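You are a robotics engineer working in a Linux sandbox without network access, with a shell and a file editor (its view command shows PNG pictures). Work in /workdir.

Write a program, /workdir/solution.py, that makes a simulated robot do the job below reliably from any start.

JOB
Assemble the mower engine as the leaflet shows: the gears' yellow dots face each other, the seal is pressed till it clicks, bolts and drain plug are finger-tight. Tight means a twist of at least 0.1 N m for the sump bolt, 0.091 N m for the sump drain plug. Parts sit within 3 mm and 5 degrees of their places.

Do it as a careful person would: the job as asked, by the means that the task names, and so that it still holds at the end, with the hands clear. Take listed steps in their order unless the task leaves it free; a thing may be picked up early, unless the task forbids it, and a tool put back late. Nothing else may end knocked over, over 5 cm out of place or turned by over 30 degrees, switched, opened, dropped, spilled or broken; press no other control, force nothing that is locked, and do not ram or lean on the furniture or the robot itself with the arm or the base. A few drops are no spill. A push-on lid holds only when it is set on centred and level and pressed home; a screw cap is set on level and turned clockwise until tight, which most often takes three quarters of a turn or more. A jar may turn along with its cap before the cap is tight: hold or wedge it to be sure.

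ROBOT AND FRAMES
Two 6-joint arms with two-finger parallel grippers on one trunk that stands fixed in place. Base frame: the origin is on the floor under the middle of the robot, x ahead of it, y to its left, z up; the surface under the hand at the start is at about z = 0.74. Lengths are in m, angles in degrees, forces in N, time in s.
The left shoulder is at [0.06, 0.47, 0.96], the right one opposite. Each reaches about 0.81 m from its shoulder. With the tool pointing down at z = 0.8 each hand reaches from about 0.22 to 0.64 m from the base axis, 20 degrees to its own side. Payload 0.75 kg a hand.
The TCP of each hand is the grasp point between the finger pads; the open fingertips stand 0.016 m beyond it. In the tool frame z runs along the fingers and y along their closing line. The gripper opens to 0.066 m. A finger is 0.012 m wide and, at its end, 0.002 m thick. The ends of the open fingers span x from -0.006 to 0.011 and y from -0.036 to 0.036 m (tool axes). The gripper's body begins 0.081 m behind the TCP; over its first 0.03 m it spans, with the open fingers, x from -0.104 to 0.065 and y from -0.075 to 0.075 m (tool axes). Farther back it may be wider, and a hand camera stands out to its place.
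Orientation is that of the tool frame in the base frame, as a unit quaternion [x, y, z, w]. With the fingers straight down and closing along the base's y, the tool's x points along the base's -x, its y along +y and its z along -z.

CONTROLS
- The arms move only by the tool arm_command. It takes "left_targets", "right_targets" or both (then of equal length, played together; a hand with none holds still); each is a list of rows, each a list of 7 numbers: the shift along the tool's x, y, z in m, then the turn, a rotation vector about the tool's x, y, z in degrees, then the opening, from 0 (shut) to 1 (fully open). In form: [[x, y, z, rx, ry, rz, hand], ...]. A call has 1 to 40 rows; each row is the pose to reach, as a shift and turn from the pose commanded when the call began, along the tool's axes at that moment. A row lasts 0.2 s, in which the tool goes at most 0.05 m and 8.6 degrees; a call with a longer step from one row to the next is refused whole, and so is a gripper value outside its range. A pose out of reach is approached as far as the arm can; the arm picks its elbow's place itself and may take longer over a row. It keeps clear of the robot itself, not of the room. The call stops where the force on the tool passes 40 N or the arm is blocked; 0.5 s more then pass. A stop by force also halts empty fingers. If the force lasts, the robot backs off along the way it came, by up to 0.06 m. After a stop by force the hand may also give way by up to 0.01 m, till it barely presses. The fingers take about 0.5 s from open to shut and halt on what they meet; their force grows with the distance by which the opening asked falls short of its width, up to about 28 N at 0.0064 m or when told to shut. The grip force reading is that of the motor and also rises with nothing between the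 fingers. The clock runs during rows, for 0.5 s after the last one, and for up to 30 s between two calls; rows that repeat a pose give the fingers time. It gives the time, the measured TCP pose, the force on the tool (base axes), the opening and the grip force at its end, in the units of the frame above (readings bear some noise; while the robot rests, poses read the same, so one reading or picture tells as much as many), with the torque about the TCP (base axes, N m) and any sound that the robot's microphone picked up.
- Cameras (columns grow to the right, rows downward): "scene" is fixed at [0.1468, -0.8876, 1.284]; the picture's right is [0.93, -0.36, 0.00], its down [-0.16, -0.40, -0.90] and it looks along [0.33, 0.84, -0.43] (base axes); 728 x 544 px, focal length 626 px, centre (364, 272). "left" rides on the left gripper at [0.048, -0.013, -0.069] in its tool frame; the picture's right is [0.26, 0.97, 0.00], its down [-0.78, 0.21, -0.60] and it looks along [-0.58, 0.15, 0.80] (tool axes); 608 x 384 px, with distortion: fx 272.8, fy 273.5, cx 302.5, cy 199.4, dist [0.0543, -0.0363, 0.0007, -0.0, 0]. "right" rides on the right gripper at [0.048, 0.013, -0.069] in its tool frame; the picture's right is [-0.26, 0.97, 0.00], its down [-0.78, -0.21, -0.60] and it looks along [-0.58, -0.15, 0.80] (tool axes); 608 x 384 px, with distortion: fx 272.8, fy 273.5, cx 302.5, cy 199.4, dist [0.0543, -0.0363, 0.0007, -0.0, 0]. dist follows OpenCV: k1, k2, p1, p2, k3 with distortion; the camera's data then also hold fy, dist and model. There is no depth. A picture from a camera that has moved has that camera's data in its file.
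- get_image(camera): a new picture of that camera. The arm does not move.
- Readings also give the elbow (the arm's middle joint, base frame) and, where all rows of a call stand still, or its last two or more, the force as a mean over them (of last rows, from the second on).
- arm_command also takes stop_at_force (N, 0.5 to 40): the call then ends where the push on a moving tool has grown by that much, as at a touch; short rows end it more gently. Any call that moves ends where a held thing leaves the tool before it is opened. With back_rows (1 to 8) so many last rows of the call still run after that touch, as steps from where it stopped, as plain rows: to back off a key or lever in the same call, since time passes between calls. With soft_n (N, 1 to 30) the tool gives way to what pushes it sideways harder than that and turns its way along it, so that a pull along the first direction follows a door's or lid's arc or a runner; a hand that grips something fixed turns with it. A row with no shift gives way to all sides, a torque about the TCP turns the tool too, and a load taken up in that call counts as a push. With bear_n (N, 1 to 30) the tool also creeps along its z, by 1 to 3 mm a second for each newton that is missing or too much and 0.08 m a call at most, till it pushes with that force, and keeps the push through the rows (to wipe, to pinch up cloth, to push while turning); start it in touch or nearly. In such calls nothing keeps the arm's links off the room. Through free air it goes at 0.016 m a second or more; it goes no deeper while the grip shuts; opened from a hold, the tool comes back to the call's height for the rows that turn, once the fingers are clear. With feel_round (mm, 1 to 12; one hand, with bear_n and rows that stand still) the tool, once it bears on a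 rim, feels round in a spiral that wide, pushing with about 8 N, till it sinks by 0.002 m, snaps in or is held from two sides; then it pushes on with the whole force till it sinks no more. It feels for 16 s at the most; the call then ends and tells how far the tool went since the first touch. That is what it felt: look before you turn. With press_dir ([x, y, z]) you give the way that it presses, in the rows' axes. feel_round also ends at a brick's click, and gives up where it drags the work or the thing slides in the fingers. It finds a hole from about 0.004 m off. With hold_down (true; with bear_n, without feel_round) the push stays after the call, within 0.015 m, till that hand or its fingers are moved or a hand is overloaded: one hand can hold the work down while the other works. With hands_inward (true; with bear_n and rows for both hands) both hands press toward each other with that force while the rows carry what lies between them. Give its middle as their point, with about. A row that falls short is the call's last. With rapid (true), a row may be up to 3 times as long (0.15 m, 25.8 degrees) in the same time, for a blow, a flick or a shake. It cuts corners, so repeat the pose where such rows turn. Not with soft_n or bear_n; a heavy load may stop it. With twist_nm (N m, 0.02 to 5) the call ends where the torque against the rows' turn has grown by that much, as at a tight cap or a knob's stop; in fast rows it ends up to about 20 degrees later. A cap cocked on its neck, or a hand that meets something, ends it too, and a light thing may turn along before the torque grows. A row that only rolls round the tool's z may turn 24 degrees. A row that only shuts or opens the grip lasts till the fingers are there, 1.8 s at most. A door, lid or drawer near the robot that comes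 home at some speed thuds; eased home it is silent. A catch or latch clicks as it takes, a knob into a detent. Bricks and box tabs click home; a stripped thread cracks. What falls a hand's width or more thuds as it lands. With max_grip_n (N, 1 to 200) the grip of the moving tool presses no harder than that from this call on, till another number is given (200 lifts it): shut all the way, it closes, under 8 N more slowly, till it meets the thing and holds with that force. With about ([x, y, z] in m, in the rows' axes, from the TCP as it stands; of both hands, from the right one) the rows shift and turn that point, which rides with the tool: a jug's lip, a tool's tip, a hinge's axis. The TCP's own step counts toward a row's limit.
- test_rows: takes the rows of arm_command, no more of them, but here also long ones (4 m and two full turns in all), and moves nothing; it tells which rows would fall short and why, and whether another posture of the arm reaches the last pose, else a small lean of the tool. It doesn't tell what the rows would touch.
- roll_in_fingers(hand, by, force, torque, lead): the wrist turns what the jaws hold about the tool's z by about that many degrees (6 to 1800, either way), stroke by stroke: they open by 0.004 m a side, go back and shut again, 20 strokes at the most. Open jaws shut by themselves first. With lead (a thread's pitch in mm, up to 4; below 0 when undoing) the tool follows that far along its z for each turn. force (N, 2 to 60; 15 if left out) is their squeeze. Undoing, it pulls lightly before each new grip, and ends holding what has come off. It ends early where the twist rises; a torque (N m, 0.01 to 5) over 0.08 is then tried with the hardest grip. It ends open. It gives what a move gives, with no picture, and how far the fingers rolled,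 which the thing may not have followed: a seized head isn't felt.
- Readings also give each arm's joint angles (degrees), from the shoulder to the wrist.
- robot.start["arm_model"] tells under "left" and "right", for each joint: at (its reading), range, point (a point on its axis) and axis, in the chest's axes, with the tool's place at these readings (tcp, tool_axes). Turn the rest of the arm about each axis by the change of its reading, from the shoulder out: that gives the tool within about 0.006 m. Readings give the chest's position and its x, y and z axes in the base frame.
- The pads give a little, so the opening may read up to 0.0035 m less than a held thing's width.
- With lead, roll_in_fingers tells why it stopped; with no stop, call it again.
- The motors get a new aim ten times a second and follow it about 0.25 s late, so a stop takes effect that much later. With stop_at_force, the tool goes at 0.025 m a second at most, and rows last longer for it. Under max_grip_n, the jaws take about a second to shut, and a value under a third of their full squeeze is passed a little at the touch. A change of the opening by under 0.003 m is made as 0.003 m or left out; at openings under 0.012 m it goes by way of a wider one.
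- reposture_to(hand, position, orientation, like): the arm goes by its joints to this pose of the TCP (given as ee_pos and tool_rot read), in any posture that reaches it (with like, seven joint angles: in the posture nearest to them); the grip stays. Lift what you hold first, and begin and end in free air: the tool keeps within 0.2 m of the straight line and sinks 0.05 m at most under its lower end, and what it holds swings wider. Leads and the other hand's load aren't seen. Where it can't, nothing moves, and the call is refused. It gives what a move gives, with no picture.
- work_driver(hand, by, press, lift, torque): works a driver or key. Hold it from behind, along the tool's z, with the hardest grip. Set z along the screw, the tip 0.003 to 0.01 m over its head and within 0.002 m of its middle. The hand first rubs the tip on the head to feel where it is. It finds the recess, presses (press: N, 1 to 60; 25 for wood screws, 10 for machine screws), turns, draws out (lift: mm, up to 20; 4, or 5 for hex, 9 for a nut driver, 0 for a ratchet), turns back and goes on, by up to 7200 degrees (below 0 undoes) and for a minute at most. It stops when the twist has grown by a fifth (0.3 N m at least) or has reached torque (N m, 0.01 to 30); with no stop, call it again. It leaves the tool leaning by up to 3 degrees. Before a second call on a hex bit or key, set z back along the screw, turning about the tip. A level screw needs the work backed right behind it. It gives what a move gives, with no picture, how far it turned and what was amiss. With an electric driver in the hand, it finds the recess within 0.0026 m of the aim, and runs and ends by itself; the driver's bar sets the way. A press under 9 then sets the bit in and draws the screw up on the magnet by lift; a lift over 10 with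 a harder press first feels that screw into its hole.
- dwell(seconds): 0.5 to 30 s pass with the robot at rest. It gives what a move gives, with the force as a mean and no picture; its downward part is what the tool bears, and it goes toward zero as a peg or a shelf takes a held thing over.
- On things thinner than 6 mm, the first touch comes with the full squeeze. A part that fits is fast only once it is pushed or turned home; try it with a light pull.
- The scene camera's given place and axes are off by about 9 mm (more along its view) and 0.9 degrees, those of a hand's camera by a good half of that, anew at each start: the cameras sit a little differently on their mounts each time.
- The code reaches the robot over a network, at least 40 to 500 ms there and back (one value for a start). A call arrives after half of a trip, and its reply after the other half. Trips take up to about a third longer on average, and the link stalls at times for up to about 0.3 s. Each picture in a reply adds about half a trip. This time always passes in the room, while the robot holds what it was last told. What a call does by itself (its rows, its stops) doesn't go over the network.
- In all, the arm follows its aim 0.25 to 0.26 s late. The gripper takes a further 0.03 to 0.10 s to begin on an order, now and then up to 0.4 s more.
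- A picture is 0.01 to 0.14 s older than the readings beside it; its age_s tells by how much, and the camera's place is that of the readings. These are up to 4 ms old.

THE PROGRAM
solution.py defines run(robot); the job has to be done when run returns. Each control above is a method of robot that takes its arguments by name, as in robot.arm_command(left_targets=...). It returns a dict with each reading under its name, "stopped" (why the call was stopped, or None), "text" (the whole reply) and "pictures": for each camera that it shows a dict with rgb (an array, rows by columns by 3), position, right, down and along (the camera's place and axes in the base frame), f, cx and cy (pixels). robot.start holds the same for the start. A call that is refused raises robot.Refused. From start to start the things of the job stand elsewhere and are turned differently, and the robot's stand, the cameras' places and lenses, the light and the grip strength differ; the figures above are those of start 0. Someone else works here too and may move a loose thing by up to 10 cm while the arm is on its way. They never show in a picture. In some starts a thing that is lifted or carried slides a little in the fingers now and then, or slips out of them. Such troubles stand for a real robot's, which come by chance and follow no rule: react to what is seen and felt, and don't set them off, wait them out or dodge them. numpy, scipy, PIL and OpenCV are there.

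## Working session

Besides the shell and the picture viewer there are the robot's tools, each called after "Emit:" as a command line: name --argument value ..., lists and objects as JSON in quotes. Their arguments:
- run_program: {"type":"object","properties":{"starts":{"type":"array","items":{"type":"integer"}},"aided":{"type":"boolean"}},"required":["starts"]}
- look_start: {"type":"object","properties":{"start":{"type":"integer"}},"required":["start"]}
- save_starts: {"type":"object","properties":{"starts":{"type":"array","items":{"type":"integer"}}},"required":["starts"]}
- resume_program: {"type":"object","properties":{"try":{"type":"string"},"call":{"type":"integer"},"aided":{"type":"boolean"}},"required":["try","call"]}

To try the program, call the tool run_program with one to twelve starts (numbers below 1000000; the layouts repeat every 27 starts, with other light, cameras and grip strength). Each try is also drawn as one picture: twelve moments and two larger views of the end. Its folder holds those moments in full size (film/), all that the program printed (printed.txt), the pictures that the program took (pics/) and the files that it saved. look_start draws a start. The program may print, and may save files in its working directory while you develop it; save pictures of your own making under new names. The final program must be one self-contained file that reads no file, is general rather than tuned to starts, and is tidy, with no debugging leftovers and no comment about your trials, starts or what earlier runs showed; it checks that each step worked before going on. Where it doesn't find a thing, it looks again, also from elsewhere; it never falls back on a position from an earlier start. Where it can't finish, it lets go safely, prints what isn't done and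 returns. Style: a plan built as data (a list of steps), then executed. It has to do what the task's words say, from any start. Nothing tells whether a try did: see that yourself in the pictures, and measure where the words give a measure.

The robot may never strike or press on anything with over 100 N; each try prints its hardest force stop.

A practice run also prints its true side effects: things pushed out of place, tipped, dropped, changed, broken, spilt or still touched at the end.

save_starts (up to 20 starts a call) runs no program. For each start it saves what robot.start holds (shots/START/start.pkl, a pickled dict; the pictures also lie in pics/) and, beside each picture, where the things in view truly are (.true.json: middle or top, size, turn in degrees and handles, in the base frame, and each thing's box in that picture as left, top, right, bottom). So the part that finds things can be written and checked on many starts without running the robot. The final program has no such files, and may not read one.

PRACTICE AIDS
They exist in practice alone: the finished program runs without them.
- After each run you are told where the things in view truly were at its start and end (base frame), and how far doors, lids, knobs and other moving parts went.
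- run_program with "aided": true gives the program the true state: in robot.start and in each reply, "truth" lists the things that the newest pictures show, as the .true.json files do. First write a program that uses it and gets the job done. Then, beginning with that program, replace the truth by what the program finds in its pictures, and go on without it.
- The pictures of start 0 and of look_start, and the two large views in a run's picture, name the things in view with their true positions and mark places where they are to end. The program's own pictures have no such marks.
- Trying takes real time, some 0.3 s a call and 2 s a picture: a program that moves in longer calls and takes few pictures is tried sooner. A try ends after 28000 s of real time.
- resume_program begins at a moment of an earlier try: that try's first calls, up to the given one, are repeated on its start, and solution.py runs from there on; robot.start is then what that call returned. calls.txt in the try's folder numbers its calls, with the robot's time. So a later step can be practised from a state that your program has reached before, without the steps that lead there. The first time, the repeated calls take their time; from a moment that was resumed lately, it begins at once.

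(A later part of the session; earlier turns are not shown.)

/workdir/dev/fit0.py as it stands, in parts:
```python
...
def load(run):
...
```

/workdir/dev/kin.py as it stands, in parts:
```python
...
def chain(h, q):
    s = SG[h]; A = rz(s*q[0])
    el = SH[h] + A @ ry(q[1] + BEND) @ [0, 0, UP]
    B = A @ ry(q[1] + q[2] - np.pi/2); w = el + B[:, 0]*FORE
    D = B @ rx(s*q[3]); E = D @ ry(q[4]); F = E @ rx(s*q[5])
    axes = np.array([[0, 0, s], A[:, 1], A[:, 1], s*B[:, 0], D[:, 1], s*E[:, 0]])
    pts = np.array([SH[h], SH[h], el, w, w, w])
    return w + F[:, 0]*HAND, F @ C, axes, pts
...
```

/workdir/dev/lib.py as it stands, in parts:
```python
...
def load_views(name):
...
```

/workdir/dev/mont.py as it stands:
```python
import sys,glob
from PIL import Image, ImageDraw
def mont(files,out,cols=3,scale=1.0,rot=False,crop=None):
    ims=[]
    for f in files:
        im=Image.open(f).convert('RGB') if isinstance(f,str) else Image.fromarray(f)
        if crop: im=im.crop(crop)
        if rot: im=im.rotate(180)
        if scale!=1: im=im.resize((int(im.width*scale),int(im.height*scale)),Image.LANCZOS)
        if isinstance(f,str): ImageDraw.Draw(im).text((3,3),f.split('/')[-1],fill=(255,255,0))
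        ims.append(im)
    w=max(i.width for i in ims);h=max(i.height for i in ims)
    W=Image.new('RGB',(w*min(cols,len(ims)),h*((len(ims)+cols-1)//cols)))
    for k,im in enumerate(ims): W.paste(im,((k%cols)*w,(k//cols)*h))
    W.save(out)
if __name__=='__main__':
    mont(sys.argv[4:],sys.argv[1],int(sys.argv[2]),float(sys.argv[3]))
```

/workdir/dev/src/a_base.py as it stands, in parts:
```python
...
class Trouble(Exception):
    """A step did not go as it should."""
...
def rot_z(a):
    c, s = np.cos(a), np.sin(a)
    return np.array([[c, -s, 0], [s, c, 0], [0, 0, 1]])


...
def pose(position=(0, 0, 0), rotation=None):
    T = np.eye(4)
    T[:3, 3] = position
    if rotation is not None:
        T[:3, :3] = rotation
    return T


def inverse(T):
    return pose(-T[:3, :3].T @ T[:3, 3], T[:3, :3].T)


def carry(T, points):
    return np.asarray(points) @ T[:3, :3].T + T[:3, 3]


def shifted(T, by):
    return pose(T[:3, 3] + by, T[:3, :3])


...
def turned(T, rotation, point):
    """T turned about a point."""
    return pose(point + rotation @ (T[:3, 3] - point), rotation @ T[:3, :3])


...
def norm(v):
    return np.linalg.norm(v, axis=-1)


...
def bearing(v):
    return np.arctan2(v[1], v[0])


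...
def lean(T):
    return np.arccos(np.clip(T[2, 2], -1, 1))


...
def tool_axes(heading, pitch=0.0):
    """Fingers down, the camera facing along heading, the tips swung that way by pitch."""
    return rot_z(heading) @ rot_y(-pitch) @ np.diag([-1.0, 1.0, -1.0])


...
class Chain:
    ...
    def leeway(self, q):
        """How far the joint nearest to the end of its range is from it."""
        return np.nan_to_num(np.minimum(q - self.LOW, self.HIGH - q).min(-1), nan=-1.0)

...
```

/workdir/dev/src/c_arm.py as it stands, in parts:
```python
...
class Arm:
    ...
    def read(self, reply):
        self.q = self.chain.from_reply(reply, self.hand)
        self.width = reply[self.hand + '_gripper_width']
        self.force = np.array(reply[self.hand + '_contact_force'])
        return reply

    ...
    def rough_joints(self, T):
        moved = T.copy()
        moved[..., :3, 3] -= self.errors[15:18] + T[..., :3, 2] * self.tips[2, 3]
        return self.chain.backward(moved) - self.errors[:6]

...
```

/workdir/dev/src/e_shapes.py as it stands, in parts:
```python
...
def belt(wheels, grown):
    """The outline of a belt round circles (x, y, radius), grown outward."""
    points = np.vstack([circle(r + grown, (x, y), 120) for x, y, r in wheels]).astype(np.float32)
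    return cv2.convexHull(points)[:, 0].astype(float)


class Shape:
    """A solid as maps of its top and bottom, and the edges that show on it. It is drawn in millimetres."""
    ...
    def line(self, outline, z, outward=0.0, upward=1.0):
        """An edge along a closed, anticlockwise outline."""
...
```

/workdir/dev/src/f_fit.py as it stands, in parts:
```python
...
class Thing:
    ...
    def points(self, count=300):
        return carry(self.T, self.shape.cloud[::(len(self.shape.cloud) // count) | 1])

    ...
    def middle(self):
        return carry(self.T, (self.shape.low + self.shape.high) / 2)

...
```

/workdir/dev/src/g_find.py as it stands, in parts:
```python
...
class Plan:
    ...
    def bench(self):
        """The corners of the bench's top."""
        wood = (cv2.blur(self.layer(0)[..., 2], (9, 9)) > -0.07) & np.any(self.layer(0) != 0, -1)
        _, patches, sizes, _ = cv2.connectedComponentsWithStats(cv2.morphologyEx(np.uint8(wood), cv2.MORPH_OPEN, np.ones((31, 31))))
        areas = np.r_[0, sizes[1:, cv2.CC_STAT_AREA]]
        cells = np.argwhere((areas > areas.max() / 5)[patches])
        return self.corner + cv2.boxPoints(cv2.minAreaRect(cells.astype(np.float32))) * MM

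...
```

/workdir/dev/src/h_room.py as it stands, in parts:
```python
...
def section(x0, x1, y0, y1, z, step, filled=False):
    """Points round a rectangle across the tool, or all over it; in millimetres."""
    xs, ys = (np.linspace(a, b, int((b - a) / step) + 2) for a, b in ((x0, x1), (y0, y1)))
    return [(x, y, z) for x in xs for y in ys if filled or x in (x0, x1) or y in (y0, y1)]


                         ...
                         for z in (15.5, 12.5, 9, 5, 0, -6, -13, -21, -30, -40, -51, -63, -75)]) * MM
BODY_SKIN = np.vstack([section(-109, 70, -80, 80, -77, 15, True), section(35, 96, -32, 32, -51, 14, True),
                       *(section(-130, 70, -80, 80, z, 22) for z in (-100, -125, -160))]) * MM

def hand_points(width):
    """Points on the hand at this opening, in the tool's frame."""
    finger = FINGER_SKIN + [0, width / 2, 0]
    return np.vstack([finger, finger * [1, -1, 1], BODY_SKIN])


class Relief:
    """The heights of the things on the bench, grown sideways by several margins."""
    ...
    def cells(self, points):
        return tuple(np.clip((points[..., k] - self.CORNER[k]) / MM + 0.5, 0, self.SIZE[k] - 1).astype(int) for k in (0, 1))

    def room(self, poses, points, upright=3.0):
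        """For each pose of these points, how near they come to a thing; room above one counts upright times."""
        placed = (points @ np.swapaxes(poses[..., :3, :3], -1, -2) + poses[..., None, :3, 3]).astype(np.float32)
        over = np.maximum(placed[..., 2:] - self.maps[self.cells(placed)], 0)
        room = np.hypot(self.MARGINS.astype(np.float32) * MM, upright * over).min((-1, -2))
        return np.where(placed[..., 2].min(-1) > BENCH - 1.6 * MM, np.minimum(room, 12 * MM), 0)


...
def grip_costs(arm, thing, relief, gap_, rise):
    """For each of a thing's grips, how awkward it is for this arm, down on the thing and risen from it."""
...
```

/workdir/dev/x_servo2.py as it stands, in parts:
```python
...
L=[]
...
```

View /workdir/v/a.png

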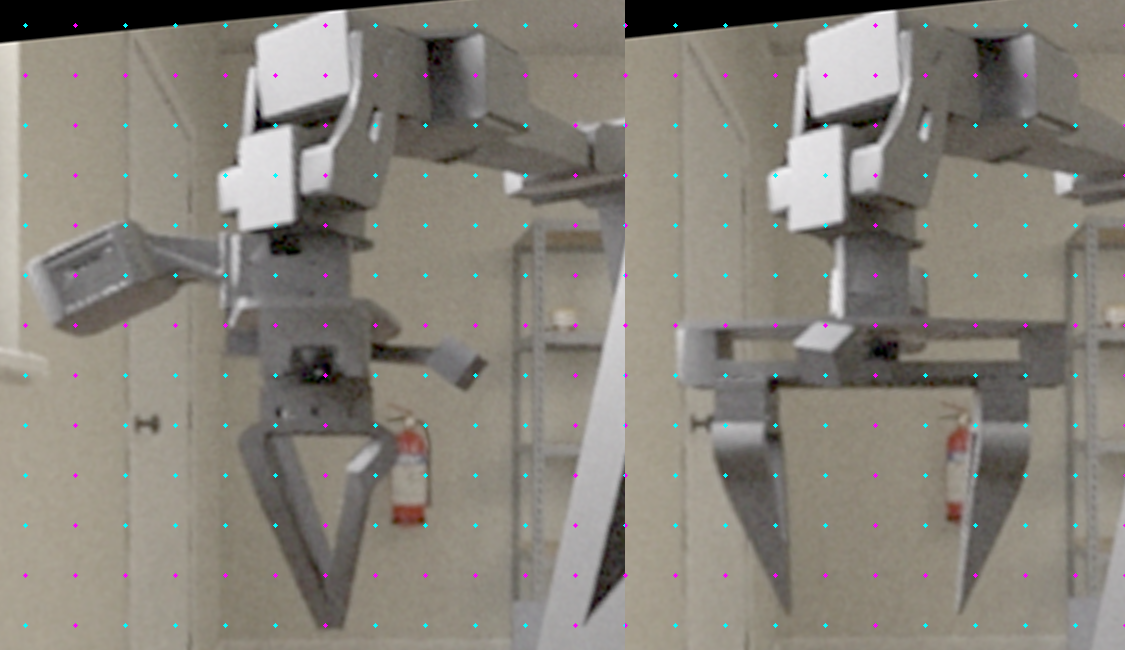

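```bash
cd /workdir/dev; python - <<'E'
s=open('src/h_room.py').read()
a=s.index('BODY_SKIN =');b=s.index('def hand_points')
s=s[:a]+'''BODY_SKIN = np.vstack([section(*sides, 14, filled=True) for sides in (
    (-38, 32, -81, 81, -74), (30, 60, -26, 26, -68), (69, 69, -26, 26, -82), (-105, -60, -28, 28, -93), (-122, -122, -28, 28, -123))]
    + [section(-48, 48, -48, 48, z, 24) for z in (-140, -170, -200, -230)]) * MM


'''+s[b:]
open('src/h_room.py','w').write(s)
E
export OMP_NUM_THREADS=1 OPENBLAS_NUM_THREADS=1; python t_grip.py 0 1 2 3 4 5 6 7 8 9 11 12 14 19
```

```text
0 E(0.45,0.08) timi r30/3 cams RELAY(1,-0) gove r20/3 slee r-20/1 wash r30/9 bear r30/3 dowe RELAY(-0,0) dowe r-10/1 gask l0/2 cove l-10/-0 bolt RELAY(3,-0) bolt RELAY(inf,0) bolt RELAY(inf,-0) bolt r-50/5 plug r-20/1 seal RELAY(-0,7) pull r-40/6 t2
1 E(0.40,0.13) timi l0/-1 cams r30/2 gove r20/3 slee r-20/2 wash r-40/12 bear r40/5 dowe l0/0 dowe r30/4 gask l-10/1 cove l0/-0 bolt RELAY(11,-0) bolt RELAY(inf,-0) bolt l-40/12 bolt RELAY(inf,-0) plug r-20/2 seal l0/7 pull r-40/5 t2
2 E(0.50,-0.06) timi RELAY(-0,-0) cams r-10/-0 gove r0/1 slee r-20/2 wash r-20/7 bear r-10/-0 dowe RELAY(inf,2) dowe r0/0 gask l-40/8 cove l40/5 bolt RELAY(inf,-0) bolt r40/5 bolt RELAY(2,1) bolt RELAY(inf,-0) plug r0/-1 seal r-10/8 pull r-10/-0 t2
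3 E(0.44,0.04) timi r20/1 cams RELAY(-0,-0) gove r20/5 slee r0/0 wash r-30/9 bear l-10/-0 dowe r-30/5 dowe r0/0 gask l0/2 cove l20/1 bolt r-50/7 bolt l-40/7 bolt RELAY(-0,-0) bolt RELAY(inf,-0) plug r-10/-0 seal RELAY(-0,7) pull r-20/1 t2
4 E(0.39,-0.07) timi r0/-1 cams r0/-1 gove r0/1 slee r0/0 wash r0/6 bear r0/-1 dowe r0/0 dowe r0/0 gask l0/2 cove l-20/1 bolt r40/5 bolt RELAY(-0,-0) bolt RELAY(inf,-0) bolt RELAY(-0,-0) plug r0/1 seal r0/6 pull r0/-1 t2
5 E(0.44,-0.01) timi RELAY(1,-0) cams r0/-1 gove r10/2 slee r0/0 wash r-10/7 bear r-10/-0 dowe r-20/2 dowe r0/0 gask l10/2 cove RELAY(1,-0) bolt r40/5 bolt r-40/5 bolt l40/8 bolt RELAY(-0,-0) plug r-50/9 seal r-10/10 pull r-10/-0 t2
6 E(0.40,0.09) timi l-10/-0 cams RELAY(-0,-0) gove r10/2 slee r-10/0 wash r-30/9 bear l0/-1 dowe r40/9 dowe r0/0 gask l0/2 cove l10/-0 bolt l-40/7 bolt RELAY(-0,0) bolt r50/11 bolt r40/5 plug r-10/-0 seal RELAY(2,7) pull r-20/1 t2
7 E(0.44,0.08) timi r30/3 cams r20/2 gove r10/1 slee r-10/1 wash r30/9 bear l0/-1 dowe RELAY(-0,0) dowe r-10/1 gask l0/2 cove l-10/-0 bolt r40/5 bolt RELAY(1,0) bolt RELAY(inf,-0) bolt RELAY(inf,-0) plug l0/-1 seal RELAY(-0,7) pull r30/2 t2
8 E(0.45,0.18) timi RELAY(-0,-0) cams RELAY(2,-0) gove l0/1 slee r-40/6 wash l-10/6 bear l-30/3 dowe l0/0 dowe r30/3 gask l0/2 cove l-20/1 bolt RELAY(1,-0) bolt RELAY(inf,-0) bolt RELAY(inf,-0) bolt RELAY(inf,-0) plug r-40/5 seal l0/6 pull RELAY(-0,-0) t2
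9 E(0.39,0.13) timi l-20/2 cams r40/4 gove r20/3 slee r-20/2 wash r-40/11 bear l0/-1 dowe RELAY(-0,0) dowe l-20/4 gask l0/2 cove l-10/-0 bolt r-50/5 bolt RELAY(inf,-0) bolt RELAY(1,-0) bolt RELAY(3,-0) plug r-20/1 seal RELAY(-0,7) pull r-40/5 t2
11 E(0.45,0.18) timi l0/-1 cams l-20/4 gove RELAY(-0,0) slee r-40/8 wash RELAY(9,6) bear l-20/2 dowe l-20/3 dowe l-10/1 gask l0/2 cove l-20/1 bolt l-40/4 bolt RELAY(inf,-0) bolt RELAY(-0,-0) bolt l-40/7 plug r40/5 seal RELAY(-0,7) pull l-10/-0 t2
12 E(0.45,-0.01) timi l20/1 cams r10/5 gove r10/0 slee r0/0 wash r-20/7 bear r-10/0 dowe r-20/2 dowe r-20/2 gask l-10/2 cove l-20/2 bolt r40/5 bolt r-40/6 bolt r40/5 bolt r-40/6 plug r-30/3 seal r-10/8 pull r-10/-0 t3
14 E(0.44,0.19) timi l10/-0 cams RELAY(-0,-0) slee l0/0 wash l20/7 bear l-40/7 dowe RELAY(-0,0) dowe r-30/4 gask l-10/1 cove l-10/0 bolt l40/6 bolt r-50/6 bolt RELAY(5,-0) bolt l-30/6 plug l-30/4 seal RELAY(4,7) pull RELAY(-0,-0) t2
19 E(0.45,0.09) timi r-30/6 cams r30/3 gove r20/3 slee r-20/1 wash l30/16 bear r30/3 dowe RELAY(1,0) dowe r-10/1 gask l-10/1 cove l-10/-0 bolt RELAY(-0,-0) bolt RELAY(inf,1) bolt RELAY(inf,-0) bolt RELAY(-0,-0) plug r20/7 seal l0/6 pull r30/3 t2
```

```bash
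cd /workdir/dev; cat > /tmp/g.py <<'E'
import sys; sys.path.insert(0,'/workdir/dev')
from lib import *
for n in (0,1,2,7,8,9,19):
    A,V,D=load_views(f'/workdir/data/s{n}.pkl');K=[Thing(*k) for k in pickle.load(open(f'/workdir/data/k{n}.pkl','rb'))[0]]
    for th in K:
        if th.kind not in('bolt','dowel'): continue
        R=Relief([k for k in K if k is not th])
        if min(grip_costs(a,th,R,3*MM,30*MM).min() for a in A.values())<1e3: continue
        tools=th.T@GRIPS[th.kind];slant=np.arccos(np.clip(-tools[...,2,2],-1,1));skew=abs(tools[...,2,1]);ok=(slant<56*DEG)&(skew<.13)
        out=[]
        for a in A.values():
            lw=a.chain.leeway(a.rough_joints(tools));u=ok&(lw>3*DEG)
            out.append((int(u.sum()),[round(float(R.room(tools[u],hand_points(w*MM)).max()/MM),1) if u.any() else None for w in (21,17)]))
        print(n,th.kind,th.middle[:2],'yaw%.0f'%(bearing(th.T[:3,2])/DEG),'lean%.0f'%(lean(th.T)/DEG),ok.sum(),out)
E
python /tmp/g.py
```

```text
0 bolt [0.59 0.01] yaw46 lean82 44 [(0, [None, None]), (0, [None, None])]
0 bolt [ 0.65 -0.33] yaw-74 lean83 22 [(0, [None, None]), (0, [None, None])]
1 bolt [0.56 0.06] yaw-120 lean81 22 [(0, [None, None]), (2, [0.0, 0.0])]
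1 bolt [0.59 0.13] yaw124 lean82 22 [(10, [0.0, 0.0]), (0, [None, None])]
2 bolt [ 0.71 -0.4 ] yaw-124 lean82 22 [(0, [None, None]), (0, [None, None])]
2 dowel [ 0.65 -0.13] yaw0 lean0 396 [(0, [None, None]), (23, [0.0, 0.0])]
7 bolt [ 0.56 -0.03] yaw49 lean82 22 [(0, [None, None]), (2, [0.0, 0.0])]
7 bolt [ 0.62 -0.03] yaw-53 lean83 22 [(0, [None, None]), (0, [None, None])]
8 bolt [0.42 0.03] yaw152 lean84 46 [(27, [0.0, 0.0]), (0, [None, None])]
8 bolt [0.62 0.22] yaw-89 lean81 22 [(0, [None, None]), (0, [None, None])]
8 bolt [ 0.61 -0.03] yaw140 lean83 22 [(0, [None, None]), (0, [None, None])]
9 bolt [0.55 0.07] yaw143 lean82 22 [(3, [0.0, 0.0]), (0, [None, None])]
19 bolt [ 0.61 -0.03] yaw-59 lean82 44 [(0, [None, None]), (0, [None, None])]
```

```bash
cd /workdir/dev; cat > /tmp/g.py <<'E'
import sys; sys.path.insert(0,'/workdir/dev')
from lib import *
ims=[]
for n,x,y in ((2,.65,-.13),(1,.56,.06),(1,.59,.13),(7,.56,-.03),(8,.42,.03),(9,.55,.07),(8,.62,.22),(0,.59,.01)):
    im=cv2.imread(f'/workdir/v/f{n}.png')[...,::-1];u,v=int(1399-(y+.7)/MM),int(699-(x-.2)/MM)
    ims.append(cv2.resize((255*(im[v-60:v+60,u-60:u+60]/255)**.7).astype(np.uint8),(300,300),interpolation=cv2.INTER_CUBIC))
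mont(ims,'/workdir/v/a.png',4)
E
python /tmp/g.py
```

```text
(no output)
```

View /workdir/v/a.png

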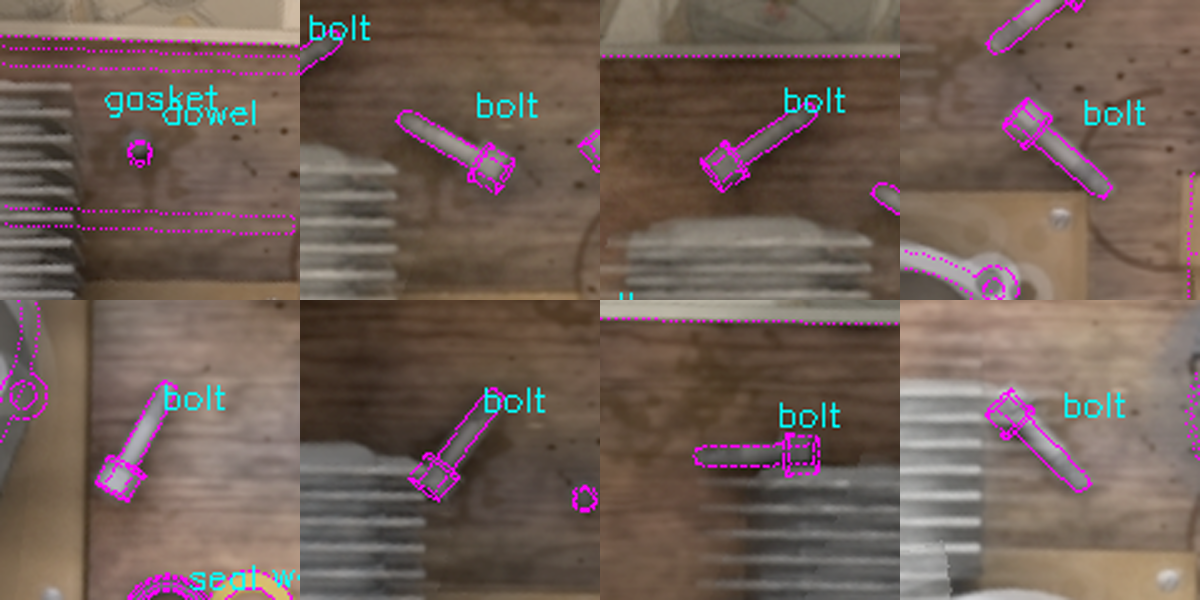

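```bash
cd /workdir/dev; python - <<'E'
s=open('src/h_room.py').read()
a=s.index('    def room(self')
s=s[:a]+'''    def room(self, poses, points, upright=3.0, floor=-1.6 * MM):
        """For each pose of these points, how near they come to a thing; room above one counts upright times."""
        placed = (points @ np.swapaxes(poses[..., :3, :3], -1, -2) + poses[..., None, :3, 3]).astype(np.float32)
        over = np.maximum(placed[..., 2:] - self.maps[self.cells(placed)], 0)
        room = np.hypot(self.MARGINS.astype(np.float32) * MM, upright * over).min((-1, -2))
        return np.where(placed[..., 2].min(-1) > BENCH + floor, np.minimum(room, 12 * MM), 0)

    def free_spots(self, bench, radius, count):
        """The most open places for a thing of this radius, in the middle of the bench."""
        free = np.zeros(self.SIZE, np.uint8)
        cv2.fillConvexPoly(free, cv2.convexHull(np.int32(self.cells(bench)[::-1]).T.copy()), 1)
        room = cv2.distanceTransform(free * (self.maps[..., 0] == 0), cv2.DIST_L2, 5) * MM
        places = np.array(list(itertools.product(np.arange(0.28, 0.62, 0.01), np.arange(-0.42, 0.42, 0.01))))
        spots = []
        for i in np.argsort(-room[self.cells(places)]):
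            if room[self.cells(places[i])] > radius and all(norm(places[i] - spot) > 45 * MM for spot in spots):
                spots.append(places[i])
        return spots[:count]


# ---------------------------------------------------------------------------- grips

# How a kind is held: the width between the fingers, how far down its axis the fingertips go, its
# greatest width across the fingers' way (all in mm), and the most that the tool may slant (degrees).
# A kind's first hold is the one that seats it; the others only serve to move it on the bench.
Hold = namedtuple('Hold', 'width floor across slant')
HOLDS = {
    'timing gear': [Hold(38, 4, 42, 45)], 'camshaft': [Hold(14, 54, 14, 45)], 'governor gear': [Hold(43, 1.5, 47, 45)],
    'sleeve': [Hold(12, 9.5, 12, 45)], 'washer': [Hold(35, -0.5, 36, 45)], 'bearing': [Hold(42, 3, 44, 45)],
    'dowel': [Hold(10, 12, 10, 45)], 'gasket': [Hold(6.7, -4, 7, 45)], 'cover': [Hold(46, 27, 46, 45)],
    'bolt': [Hold(13, 39.7, 15, 55)] + [Hold(8, floor, 8, 55) for floor in (24, 17, 10, 3)],
    'plug': [Hold(16, 11.2, 18.5, 55)], 'seal': [Hold(35.8, 2.5, 36, 45)], 'pulley': [Hold(52, 4, 54, 45)],
}
KEYED = ('timing gear', 'camshaft', 'gasket', 'cover')


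class Grips:
    """All the ways to take a kind: the tool's poses in its frame. Those of a group seat it alike."""

    def __init__(self, kind):
        self.kind, rows = kind, []
        pitches = np.arange(-140, 141, 10) if len(LOOKS[kind].leans) > 1 or kind == 'bolt' else np.arange(-40, 41, 10)
        for (rank, hold), pitch, (at, heading) in itertools.product(enumerate(HOLDS[kind]), pitches * DEG, self.sites()):
            axes = tool_axes(heading, pitch)
            pad = axes @ [4, 0, 15 - min(4, hold.width / 3) * abs(np.sin(pitch))]
            lowest = (np.array([(-1, 0, 15), (9, 0, 15), (-4, 0, 7), (10.5, 0, 7)]) @ axes[2]).min()
            rows.append((pose(np.r_[at - pad[:2], hold.floor - lowest] * MM, axes), rank, pitch))
        self.T, self.rank, self.pitch = map(np.array, zip(*rows))
        self.group = np.arange(len(rows)) // (1 if kind in KEYED else len(self.sites()))

    def sites(self):
        """Where (x, y in mm) and facing which way the fingers may take it."""
        if self.kind != 'gasket':
            return [((0, 0), heading) for heading in np.arange(0, 360, 10) * DEG]
        band = Shape(1).line(belt(WALL, 0), 0).edges[::4]
        return [(at, bearing(along * way)) for at, along in zip(band[:, :2], band[:, 3:5]) for way in (1, -1)
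                if norm(at - np.array(DOWELS_AT + BOLTS_AT)).min() > 23]

    def hold(self, i):
        return HOLDS[self.kind][self.rank[i]]

    def costs(self, arm, T, rise, relief=None, spare=3 * MM, among=True):
        """How awkward each grip is for this arm, down on the thing at T and risen from there."""
        slant, skew = np.arccos(np.clip(-self.T[:, :3, 2] @ T[2, :3], -1, 1)), np.abs(self.T[:, :3, 1] @ T[2, :3])
        some = np.flatnonzero(among & (slant < HOLDS[self.kind][0].slant * DEG) & (skew < 0.45))
        tools = T @ self.T[some]
        risen = tools.copy()
        risen[:, 2, 3] += rise
        low, high = arm.rough_joints(tools), arm.rough_joints(risen)
        leeway = np.minimum(arm.chain.leeway(low), arm.chain.leeway(high))
        cost = np.full(len(self.T), np.inf)
        cost[some] = np.where((leeway > 3 * DEG) & (np.abs(low - high).max(-1) < 60 * DEG),
                              (np.maximum(15 * DEG - leeway, 0) / (7 * DEG)) ** 2, np.inf)
        cost += (slant / (25 * DEG)) ** 2 + (skew / 0.15) ** 2 + 0.7 * self.rank
        for rank, hold in enumerate(HOLDS[self.kind] if relief else ()):
            some = np.isfinite(cost) & (self.rank == rank)
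            room = relief.room(T @ self.T[some], hand_points(hold.across * MM + 2 * spare))
            cost[some] += np.where(room > 0.5 * MM, 12 * np.exp(-room / (1.5 * MM)) + (12 * MM - room) / (30 * MM), np.inf)
        return cost

    def alike(self, costs):
        """For each grip, the least cost in its group."""
        return costs.reshape(self.group[-1] + 1, -1).min(1)[self.group]


GRIPS = {kind: Grips(kind) for kind in HOLDS}
'''
open('src/h_room.py','w').write(s)
E
cat > src/i_plan.py <<'E'


# ---------------------------------------------------------------------------- the plan

# Where a part goes in the engine's frame: its place, and the heights of its foot where it first meets
# the engine, where it is let go and where it ends (all in mm); its turn; and what is done to it then.
Step = namedtuple('Step', 'kind at mouth release seat turn finish', defaults=(0.0, None))
CRANK_TOP = 146
PLAN = [
    Step('timing gear', (0, 0), CRANK_TOP, 61.6, 61.6, bearing(CAM_AT)),
    Step('camshaft', CAM_AT, 39, 27, 27, bearing(CAM_AT) + np.pi),
    Step('governor gear', GOVERNOR_AT, 86.5, 62.8, 62.8),
    Step('sleeve', GOVERNOR_AT, 86.5, 73.5, 73.5),
    Step('washer', (0, 0), CRANK_TOP, 80, 75.6),
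    Step('bearing', (0, 0), CRANK_TOP, 77.6, 77.6),
    *(Step('dowel', at, RIM, 61.7, 61.7) for at in DOWELS_AT),
    Step('gasket', (0, 0), 81.7, 76.7, RIM),
    Step('cover', (0, 0), CRANK_TOP, 73.5, 73.5),
    *(Step('bolt', at, 98.2, 71.7, 61.2, finish='screw') for at in BOLTS_AT),
    Step('plug', PLUG_AT, 103.8, 101, 95.2, finish='screw'),
    Step('seal', (0, 0), CRANK_TOP, 112.7, 108, finish='press'),
    Step('pulley', (0, 0), CRANK_TOP, 119.9, 119.9),
]
HOVER = 30 * MM

# One carry: the arm, the grip on the thing, and the pose that the thing is brought to.
Leg = namedtuple('Leg', 'cost arm grip goal last')


def spun_for(grips, grip, costs, goal):
    """The goal, spun so that this grip comes to lie as the best of its group does."""
    best = np.where(grips.group == grips.group[grip], costs, np.inf).argmin()
    return goal @ grips.T[best] @ inverse(grips.T[grip])


def resting_poses(thing, spot):
    """The poses in which a thing may be put down on a spot."""
    turns = np.arange(0, 360, 20) * DEG
    poses = [pose(rotation=rot_z(turn)) for turn in (turns if thing.kind in KEYED else [0])] * (0 in LOOKS[thing.kind].leans)
    if lean(thing.T) > 70 * DEG:
        poses += [pose(rotation=rot_z(turn) @ thing.T[:3, :3]) for turn in turns]
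    return [shifted(T, [*(spot - thing.at(T).middle[:2]), BENCH - thing.at(T).points(1500)[:, 2].min()]) for T in poses]


def next_leg(arms, thing, goal, rise, relief, bench):
    """The best carry straight to the goal or, where that is better, to a place on the bench on the way."""
    grips = GRIPS[thing.kind]
    picks = [grips.costs(arm, thing.T, HOVER, relief) for arm in arms]
    seats = [grips.costs(arm, goal, rise, relief, 1.5 * MM, grips.rank == 0) for arm in arms]

    def leg(arm, pick, drop, T, last):
        total = pick + (drop if lean(T) > 20 * DEG else grips.alike(drop))
        grip = total.argmin()
        return Leg(total[grip], arm, grip, T if lean(T) > 20 * DEG else spun_for(grips, grip, drop, T), last)

    def by_way_of(T, relief=None):
        there = [grips.costs(arm, T, HOVER, relief, among=np.isfinite(grips.alike(np.minimum(pick, seat))))
                 for arm, pick, seat in zip(arms, picks, seats)]
        first = min((leg(arm, pick, drop, T, False) for arm, pick, drop in zip(arms, picks, there)), key=cheapest)
        return first._replace(cost=first.cost + 3 + min((pick + grips.alike(seat)).min() for pick, seat in zip(there, seats)))

    def cheapest(leg):
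        return leg.cost

    best = min((leg(arm, pick, seat, goal, True) for arm, pick, seat in zip(arms, picks, seats)), key=cheapest)
    if best.cost > np.min(picks) + np.min(seats) + 3.5:
        for spot in relief.free_spots(bench, max(thing.shape.high[:2].max(), thing.radius * 0.7) + 8 * MM, 24):
            for way in sorted(map(by_way_of, resting_poses(thing, spot)), key=cheapest)[:2]:
                if way.cost < best.cost:
                    best = min(best, by_way_of(way.goal, relief), key=cheapest)
    if not np.isfinite(best.cost):
        raise Trouble('no hand can bring the %s to its place' % thing.kind)
    return best
E
cat > t_grip.py <<'E'
from lib import *
for n in map(int,sys.argv[1:]):
    A,V,D=load_views(f'/workdir/data/s{n}.pkl');K,bench=pickle.load(open(f'/workdir/data/k{n}.pkl','rb'));K=[Thing(*k) for k in K];E=[k for k in K if k.kind=='crankcase'][0];t=time.time()
    if n==2: K=[k for k in K if k.kind!='gasket stand']
    todo=list(K);out=[]
    for st in PLAN:
        c=[k for k in todo if k.kind==st.kind]
        if not c: continue
        th=c[0];todo.remove(th);R=Relief([k for k in K if k is not th]);goal=E.T@pose(np.r_[st.at,st.release]*MM,rot_z(st.turn));o=st.kind[:4]+' '
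        for _ in range(3):
            try: L=next_leg(list(A.values()),th,goal,(st.mouth-st.release+12)*MM,R,bench)
            except Trouble: o+='FAIL';break
            G=GRIPS[th.kind];o+='%s%.0f%s/%.0f'%(L.arm.hand[0],G.pitch[L.grip]/DEG,'abcde'[G.rank[L.grip]] if G.rank[L.grip] else '',L.cost);th.T=L.goal
            if L.last: break
            o+='>'
        out.append(o);th.T=E.T@pose(np.r_[st.at,st.seat]*MM,rot_z(st.turn))
    print(n,' '.join(out),'t%.0f'%(time.time()-t))
E
export OMP_NUM_THREADS=1 OPENBLAS_NUM_THREADS=1; python t_grip.py 0 1 2 3 4 5 6 & python t_grip.py 7 8 9 11 12 14 19; wait
```

```text
0 timi r30/3 cams r30/8>r20/2 gove r20/3 slee r-20/2 wash r30/3 bear r30/3 dowe r0/5>l20/2 dowe r-10/1 gask l0/3 cove l-10/1 bolt l-80/12>l40/6 bolt FAIL bolt r90/13>l-40/6 bolt r-50/6 plug r-20/1 seal r30/6 pull r-40/7 t8
1 timi l0/0 cams r30/3 gove r20/4 slee r-20/3 wash r-10/4>l-10/1 bear r0/3>l-10/0 dowe l0/1 dowe r30/4 gask l-10/2 cove l0/0 bolt r120/17>l40/6 bolt FAIL bolt l-40/12 bolt FAIL plug r-20/2 seal l0/2 pull r0/3>l-10/0 t5
2 timi l0/3>r-10/0 cams r-10/0 gove r0/2 slee r-20/3 wash r-10/0 bear r-10/0 dowe FAIL dowe r0/1 gask l-30/8 cove l40/5 bolt r-60/20>r-40/6 bolt r40/6 bolt r-70/28>l40/6 bolt r-40/8 plug r0/0 seal r-10/3 pull r-10/0 t8
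3 timi r20/1 cams r-10/4>r-10/0 gove r20/5 slee r0/1 wash r-20/1 bear l-10/0 dowe r-30/6 dowe r0/1 gask l0/3 cove l20/1 bolt r-50/8 bolt l-40/7 bolt r-80/9>r40/5 bolt r-50/14 plug r-10/0 seal r-20/4 pull r-20/1 t7
4 timi r0/0 cams r0/0 gove r0/2 slee r0/1 wash r0/0 bear r0/0 dowe r0/1 dowe r0/1 gask l0/3 cove l-20/1 bolt r40/6 bolt r-50/7 bolt l90b/13>l-40/6 bolt r-90/9>r-40/5 plug r0/1 seal r0/2 pull r0/0 t7
5 timi r-20/5>r-10/0 cams r0/0 gove r10/2 slee r0/1 wash r-10/0 bear r-10/0 dowe r-20/3 dowe r0/1 gask l10/3 cove l-30/7>l-20/1 bolt r40/5 bolt r-40/6 bolt l40/8 bolt r80/8>r-40/5 plug r-50/9 seal r-20/4 pull r-10/0 t8
6 timi l-10/0 cams r-10/4>r-10/1 gove r10/2 slee r-10/1 wash r-20/2 bear l0/0 dowe r30/9>l-10/1 dowe r0/1 gask l0/3 cove l-10/0 bolt l-40/7 bolt r-40/7 bolt r50/11 bolt r40/6 plug r-10/0 seal r-30/6 pull r-20/2 t7
7 timi r30/3 cams r20/3 gove r10/2 slee r-10/2 wash r30/3 bear l0/0 dowe r0/4>l0/1 dowe r-10/1 gask l0/3 cove l-10/0 bolt r40/6 bolt r-110/11>r-40/6 bolt r-120b/25>l-50/6 bolt FAIL plug l0/0 seal r30/6 pull r30/3 t8
8 timi r0/3>l0/0 cams l-30/8>l0/0 gove l0/2 slee r0/5>l20/2 wash l10/0 bear l-30/3 dowe l0/1 dowe r30/4 gask l0/3 cove l-20/2 bolt r-80/10>l-40/6 bolt l80b/18>l-40/6 bolt l110e/20>l-40/5 bolt FAIL plug r0/4>l20/1 seal l0/2 pull r0/3>l-10/0 t9
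9 timi l-20/2 cams r40/4 gove r20/3 slee r-20/3 wash r40/5 bear l0/0 dowe r0/6>l-20/3 dowe l-20/5 gask l0/3 cove l-10/0 bolt r-50/6 bolt FAIL bolt r-100/10>l-40/6 bolt r-40/7 plug r-20/2 seal r0/6>l-10/3 pull r0/4>l-10/1 t8
11 timi l0/0 cams l-20/4 gove r-20/6>l10/1 slee r-40/9 wash r30/14>l0/0 bear l-20/2 dowe l-20/3 dowe l-10/1 gask l10/3 cove l-20/2 bolt l-40/5 bolt FAIL bolt r-80/9>l40/6 bolt l-40/7 plug r40/6 seal l-20/5 pull l-10/1 t7
12 timi l20/1 cams r10/5 gove r10/1 slee r0/1 wash r-10/0 bear r-10/1 dowe r-20/3 dowe r-20/2 gask l-10/3 cove l-20/2 bolt r40/6 bolt r-40/6 bolt r-40/6 bolt r-40/6 plug r-30/3 seal r-10/3 pull r-10/0 t6
14 timi l-10/0 cams r0/3>l-10/0 slee l0/1 wash l20/2 bear r0/3>l0/0 dowe r0/4>l0/1 dowe r-30/4 gask l0/3 cove l-10/1 bolt l40/6 bolt r-50/6 bolt r-110/15>l-40/5 bolt l-30/7 plug r0/3>l0/0 seal r30/10>l0/2 pull r0/3>l0/0 t8
19 timi r20/4>l0/0 cams r30/4 gove r20/3 slee r-20/2 wash r30/9 bear r30/4 dowe r20/6>l0/1 dowe r-10/2 gask l-10/2 cove l-10/0 bolt r50/8 bolt r-40/11 bolt FAIL bolt r-50/7 plug r20/8 seal l0/2 pull r30/3 t6
```

```bash
cd /workdir/dev; cat > /tmp/g.py <<'E'
import sys; sys.path.insert(0,'/workdir/dev')
from lib import *
for n in (0,1,2,7,8,9,11,19):
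    A,V,D=load_views(f'/workdir/data/s{n}.pkl');K=[Thing(*k) for k in pickle.load(open(f'/workdir/data/k{n}.pkl','rb'))[0] if k[0]!='gasket stand']
    for th in K:
        if th.kind not in('bolt','dowel'): continue
        R=Relief([k for k in K if k is not th and (k.kind in FIXTURES or th.kind=='dowel')]);G=GRIPS[th.kind]
        if min(G.costs(a,th.T,HOVER,R).min() for a in A.values())<12: continue
        out=[]
        for h,a in A.items():
          o=[]
          for d in (0,-20,20,-40,40):
            T=turned(th.T,rot_z(d*DEG),carry(th.T,[0,0,.025]));o.append('%4.0f/%-4.0f'%(G.costs(a,T,HOVER).min(),G.costs(a,T,HOVER,R).min()))
          out.append(h[0]+' '+' '.join(o))
        print(n,th.kind,th.middle[:2],'yaw%4.0f'%(bearing(th.T[:3,2])/DEG),*out)
E
python /tmp/g.py
```

```text
0 bolt [0.59 0.01] yaw  46 l  inf/inf   inf/inf   inf/inf    16/inf   inf/inf  r   13/inf    10/inf   inf/inf    17/inf   inf/inf 
1 bolt [0.59 0.13] yaw 124 l    1/inf     2/inf     1/inf     4/inf     1/inf  r  inf/inf   inf/inf   inf/inf   inf/inf   inf/inf 
2 dowel [ 0.65 -0.13] yaw   0 l  inf/inf   inf/inf   inf/inf   inf/inf   inf/inf  r    3/inf     3/inf     3/inf     3/inf     3/inf 
7 bolt [ 0.62 -0.03] yaw -53 l  inf/inf   inf/inf   inf/inf   inf/inf   inf/inf  r  inf/inf   inf/inf   inf/inf   inf/inf   inf/inf 
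8 bolt [ 0.61 -0.03] yaw 140 l  inf/inf   inf/inf   inf/inf   inf/inf   inf/inf  r  inf/inf   inf/inf   inf/inf   inf/inf    10/inf 
9 bolt [0.55 0.07] yaw 143 l    1/inf     1/inf     1/inf     2/inf     2/inf  r  inf/inf   inf/inf   inf/inf   inf/inf   inf/inf 
11 bolt [ 0.63 -0.04] yaw-154 l  inf/inf   inf/inf   inf/inf   inf/inf   inf/inf  r    5/inf    10/inf     4/inf   inf/inf     7/17  
19 bolt [ 0.61 -0.03] yaw -59 l  inf/inf   inf/inf   inf/inf   inf/inf   inf/inf  r  inf/inf   inf/inf   inf/inf    13/inf   inf/inf 
```

```bash
cd /workdir/dev; python - <<'E'
s=open('src/h_room.py').read()
s=s.replace("pad = axes @ [4, 0, 15 - min(4, hold.width / 3) * abs(np.sin(pitch))]","pad = axes @ [4, 0, 15 - (3 - 5 * abs(np.cos(pitch)) if rank else 4 * abs(np.sin(pitch)))]")
s=s.replace("(skew < 0.45)","(skew < 0.7)").replace("(skew / 0.15) ** 2","(skew / 0.2) ** 2")
open('src/h_room.py','w').write(s)
E
cat >> /tmp/g.py <<'E'
        for h,a in A.items():
            c=G.costs(a,th.T,HOVER)
            for i in np.argsort(c)[:60:12]:
                if np.isfinite(c[i]):
                    P=hand_points(G.hold(i).across*MM+6*MM);W=carry(th.T@G.T[i],P);over=W[:,2]-np.maximum(R.maps[R.cells(W)][:,0],BENCH)
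                    print('    ',h,'%.0f'%c[i],G.rank[i],'%.0f'%(G.pitch[i]/DEG),'pt',P[over.argmin()]/MM,'at',W[over.argmin()],'%.1f'%(over.min()/MM))
E
sed -i 's/for d in (0,-20,20,-40,40)/for d in (0,)/' /tmp/g.py; python /tmp/g.py
```

```text
0 bolt [0.59 0.01] yaw  46 l  inf/inf  r    9/inf 
     right 9 3 -130 pt [-23.67 -36.   -51.  ] at [ 0.52 -0.01  0.77] -39.4
1 bolt [0.59 0.13] yaw 124 l    1/inf  r  inf/inf 
     left 1 0 60 pt [-7.01 19.38  0.  ] at [0.56 0.14 0.76] -55.7
     left 2 1 -60 pt [ 16.44 -24.8  -21.  ] at [0.56 0.14 0.77] -36.6
     left 3 0 -50 pt [ 12.45 -19.38   0.  ] at [0.56 0.14 0.75] -60.1
     left 4 1 -50 pt [ 14.92 -21.41 -13.  ] at [0.56 0.14 0.76] -50.7
     left 4 2 -50 pt [ 18.15 -28.63 -30.  ] at [0.55 0.14 0.78] -30.6
2 dowel [ 0.65 -0.13] yaw   0 l  inf/inf  r    3/inf 
     right 3 0 -40 pt [-38.  -40.5 -74. ] at [ 0.56 -0.15  0.8 ] -15.5
     right 5 0 -40 pt [-11.63 -22.41 -13.  ] at [ 0.62 -0.1   0.77] -44.6
7 bolt [ 0.62 -0.03] yaw -53 l  inf/inf  r  inf/inf 
8 bolt [ 0.61 -0.03] yaw 140 l  inf/inf  r   16/inf 
     right 16 0 80 pt [-11.63  24.91 -13.  ] at [ 0.56 -0.03  0.75] -22.5
9 bolt [0.55 0.07] yaw 143 l    1/inf  r  inf/inf 
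     left 1 0 -60 pt [ 9.5 12.8 15.5] at [0.54 0.09 0.74] -67.2
     left 3 1 -50 pt [12.45 15.88  0.  ] at [0.55 0.09 0.75] -58.3
     left 5 3 -60 pt [ 18.15  16.97 -30.  ] at [0.55 0.09 0.78] -29.8
     left 6 1 -50 pt [12.45 15.88  0.  ] at [0.55 0.09 0.75] -61.3
     left 7 2 50 pt [ -9.14 -13.69  -6.  ] at [0.55 0.09 0.75] -59.0
11 bolt [ 0.63 -0.04] yaw-154 l  inf/inf  r    5/inf 
     right 5 0 40 pt [-17.67 -32.13 -30.  ] at [ 0.56 -0.04  0.77] -6.4
     right 12 0 -40 pt [ 60. -26. -68.] at [ 0.54 -0.11  0.76] -14.6
19 bolt [ 0.61 -0.03] yaw -59 l  inf/inf  r  inf/inf 
```

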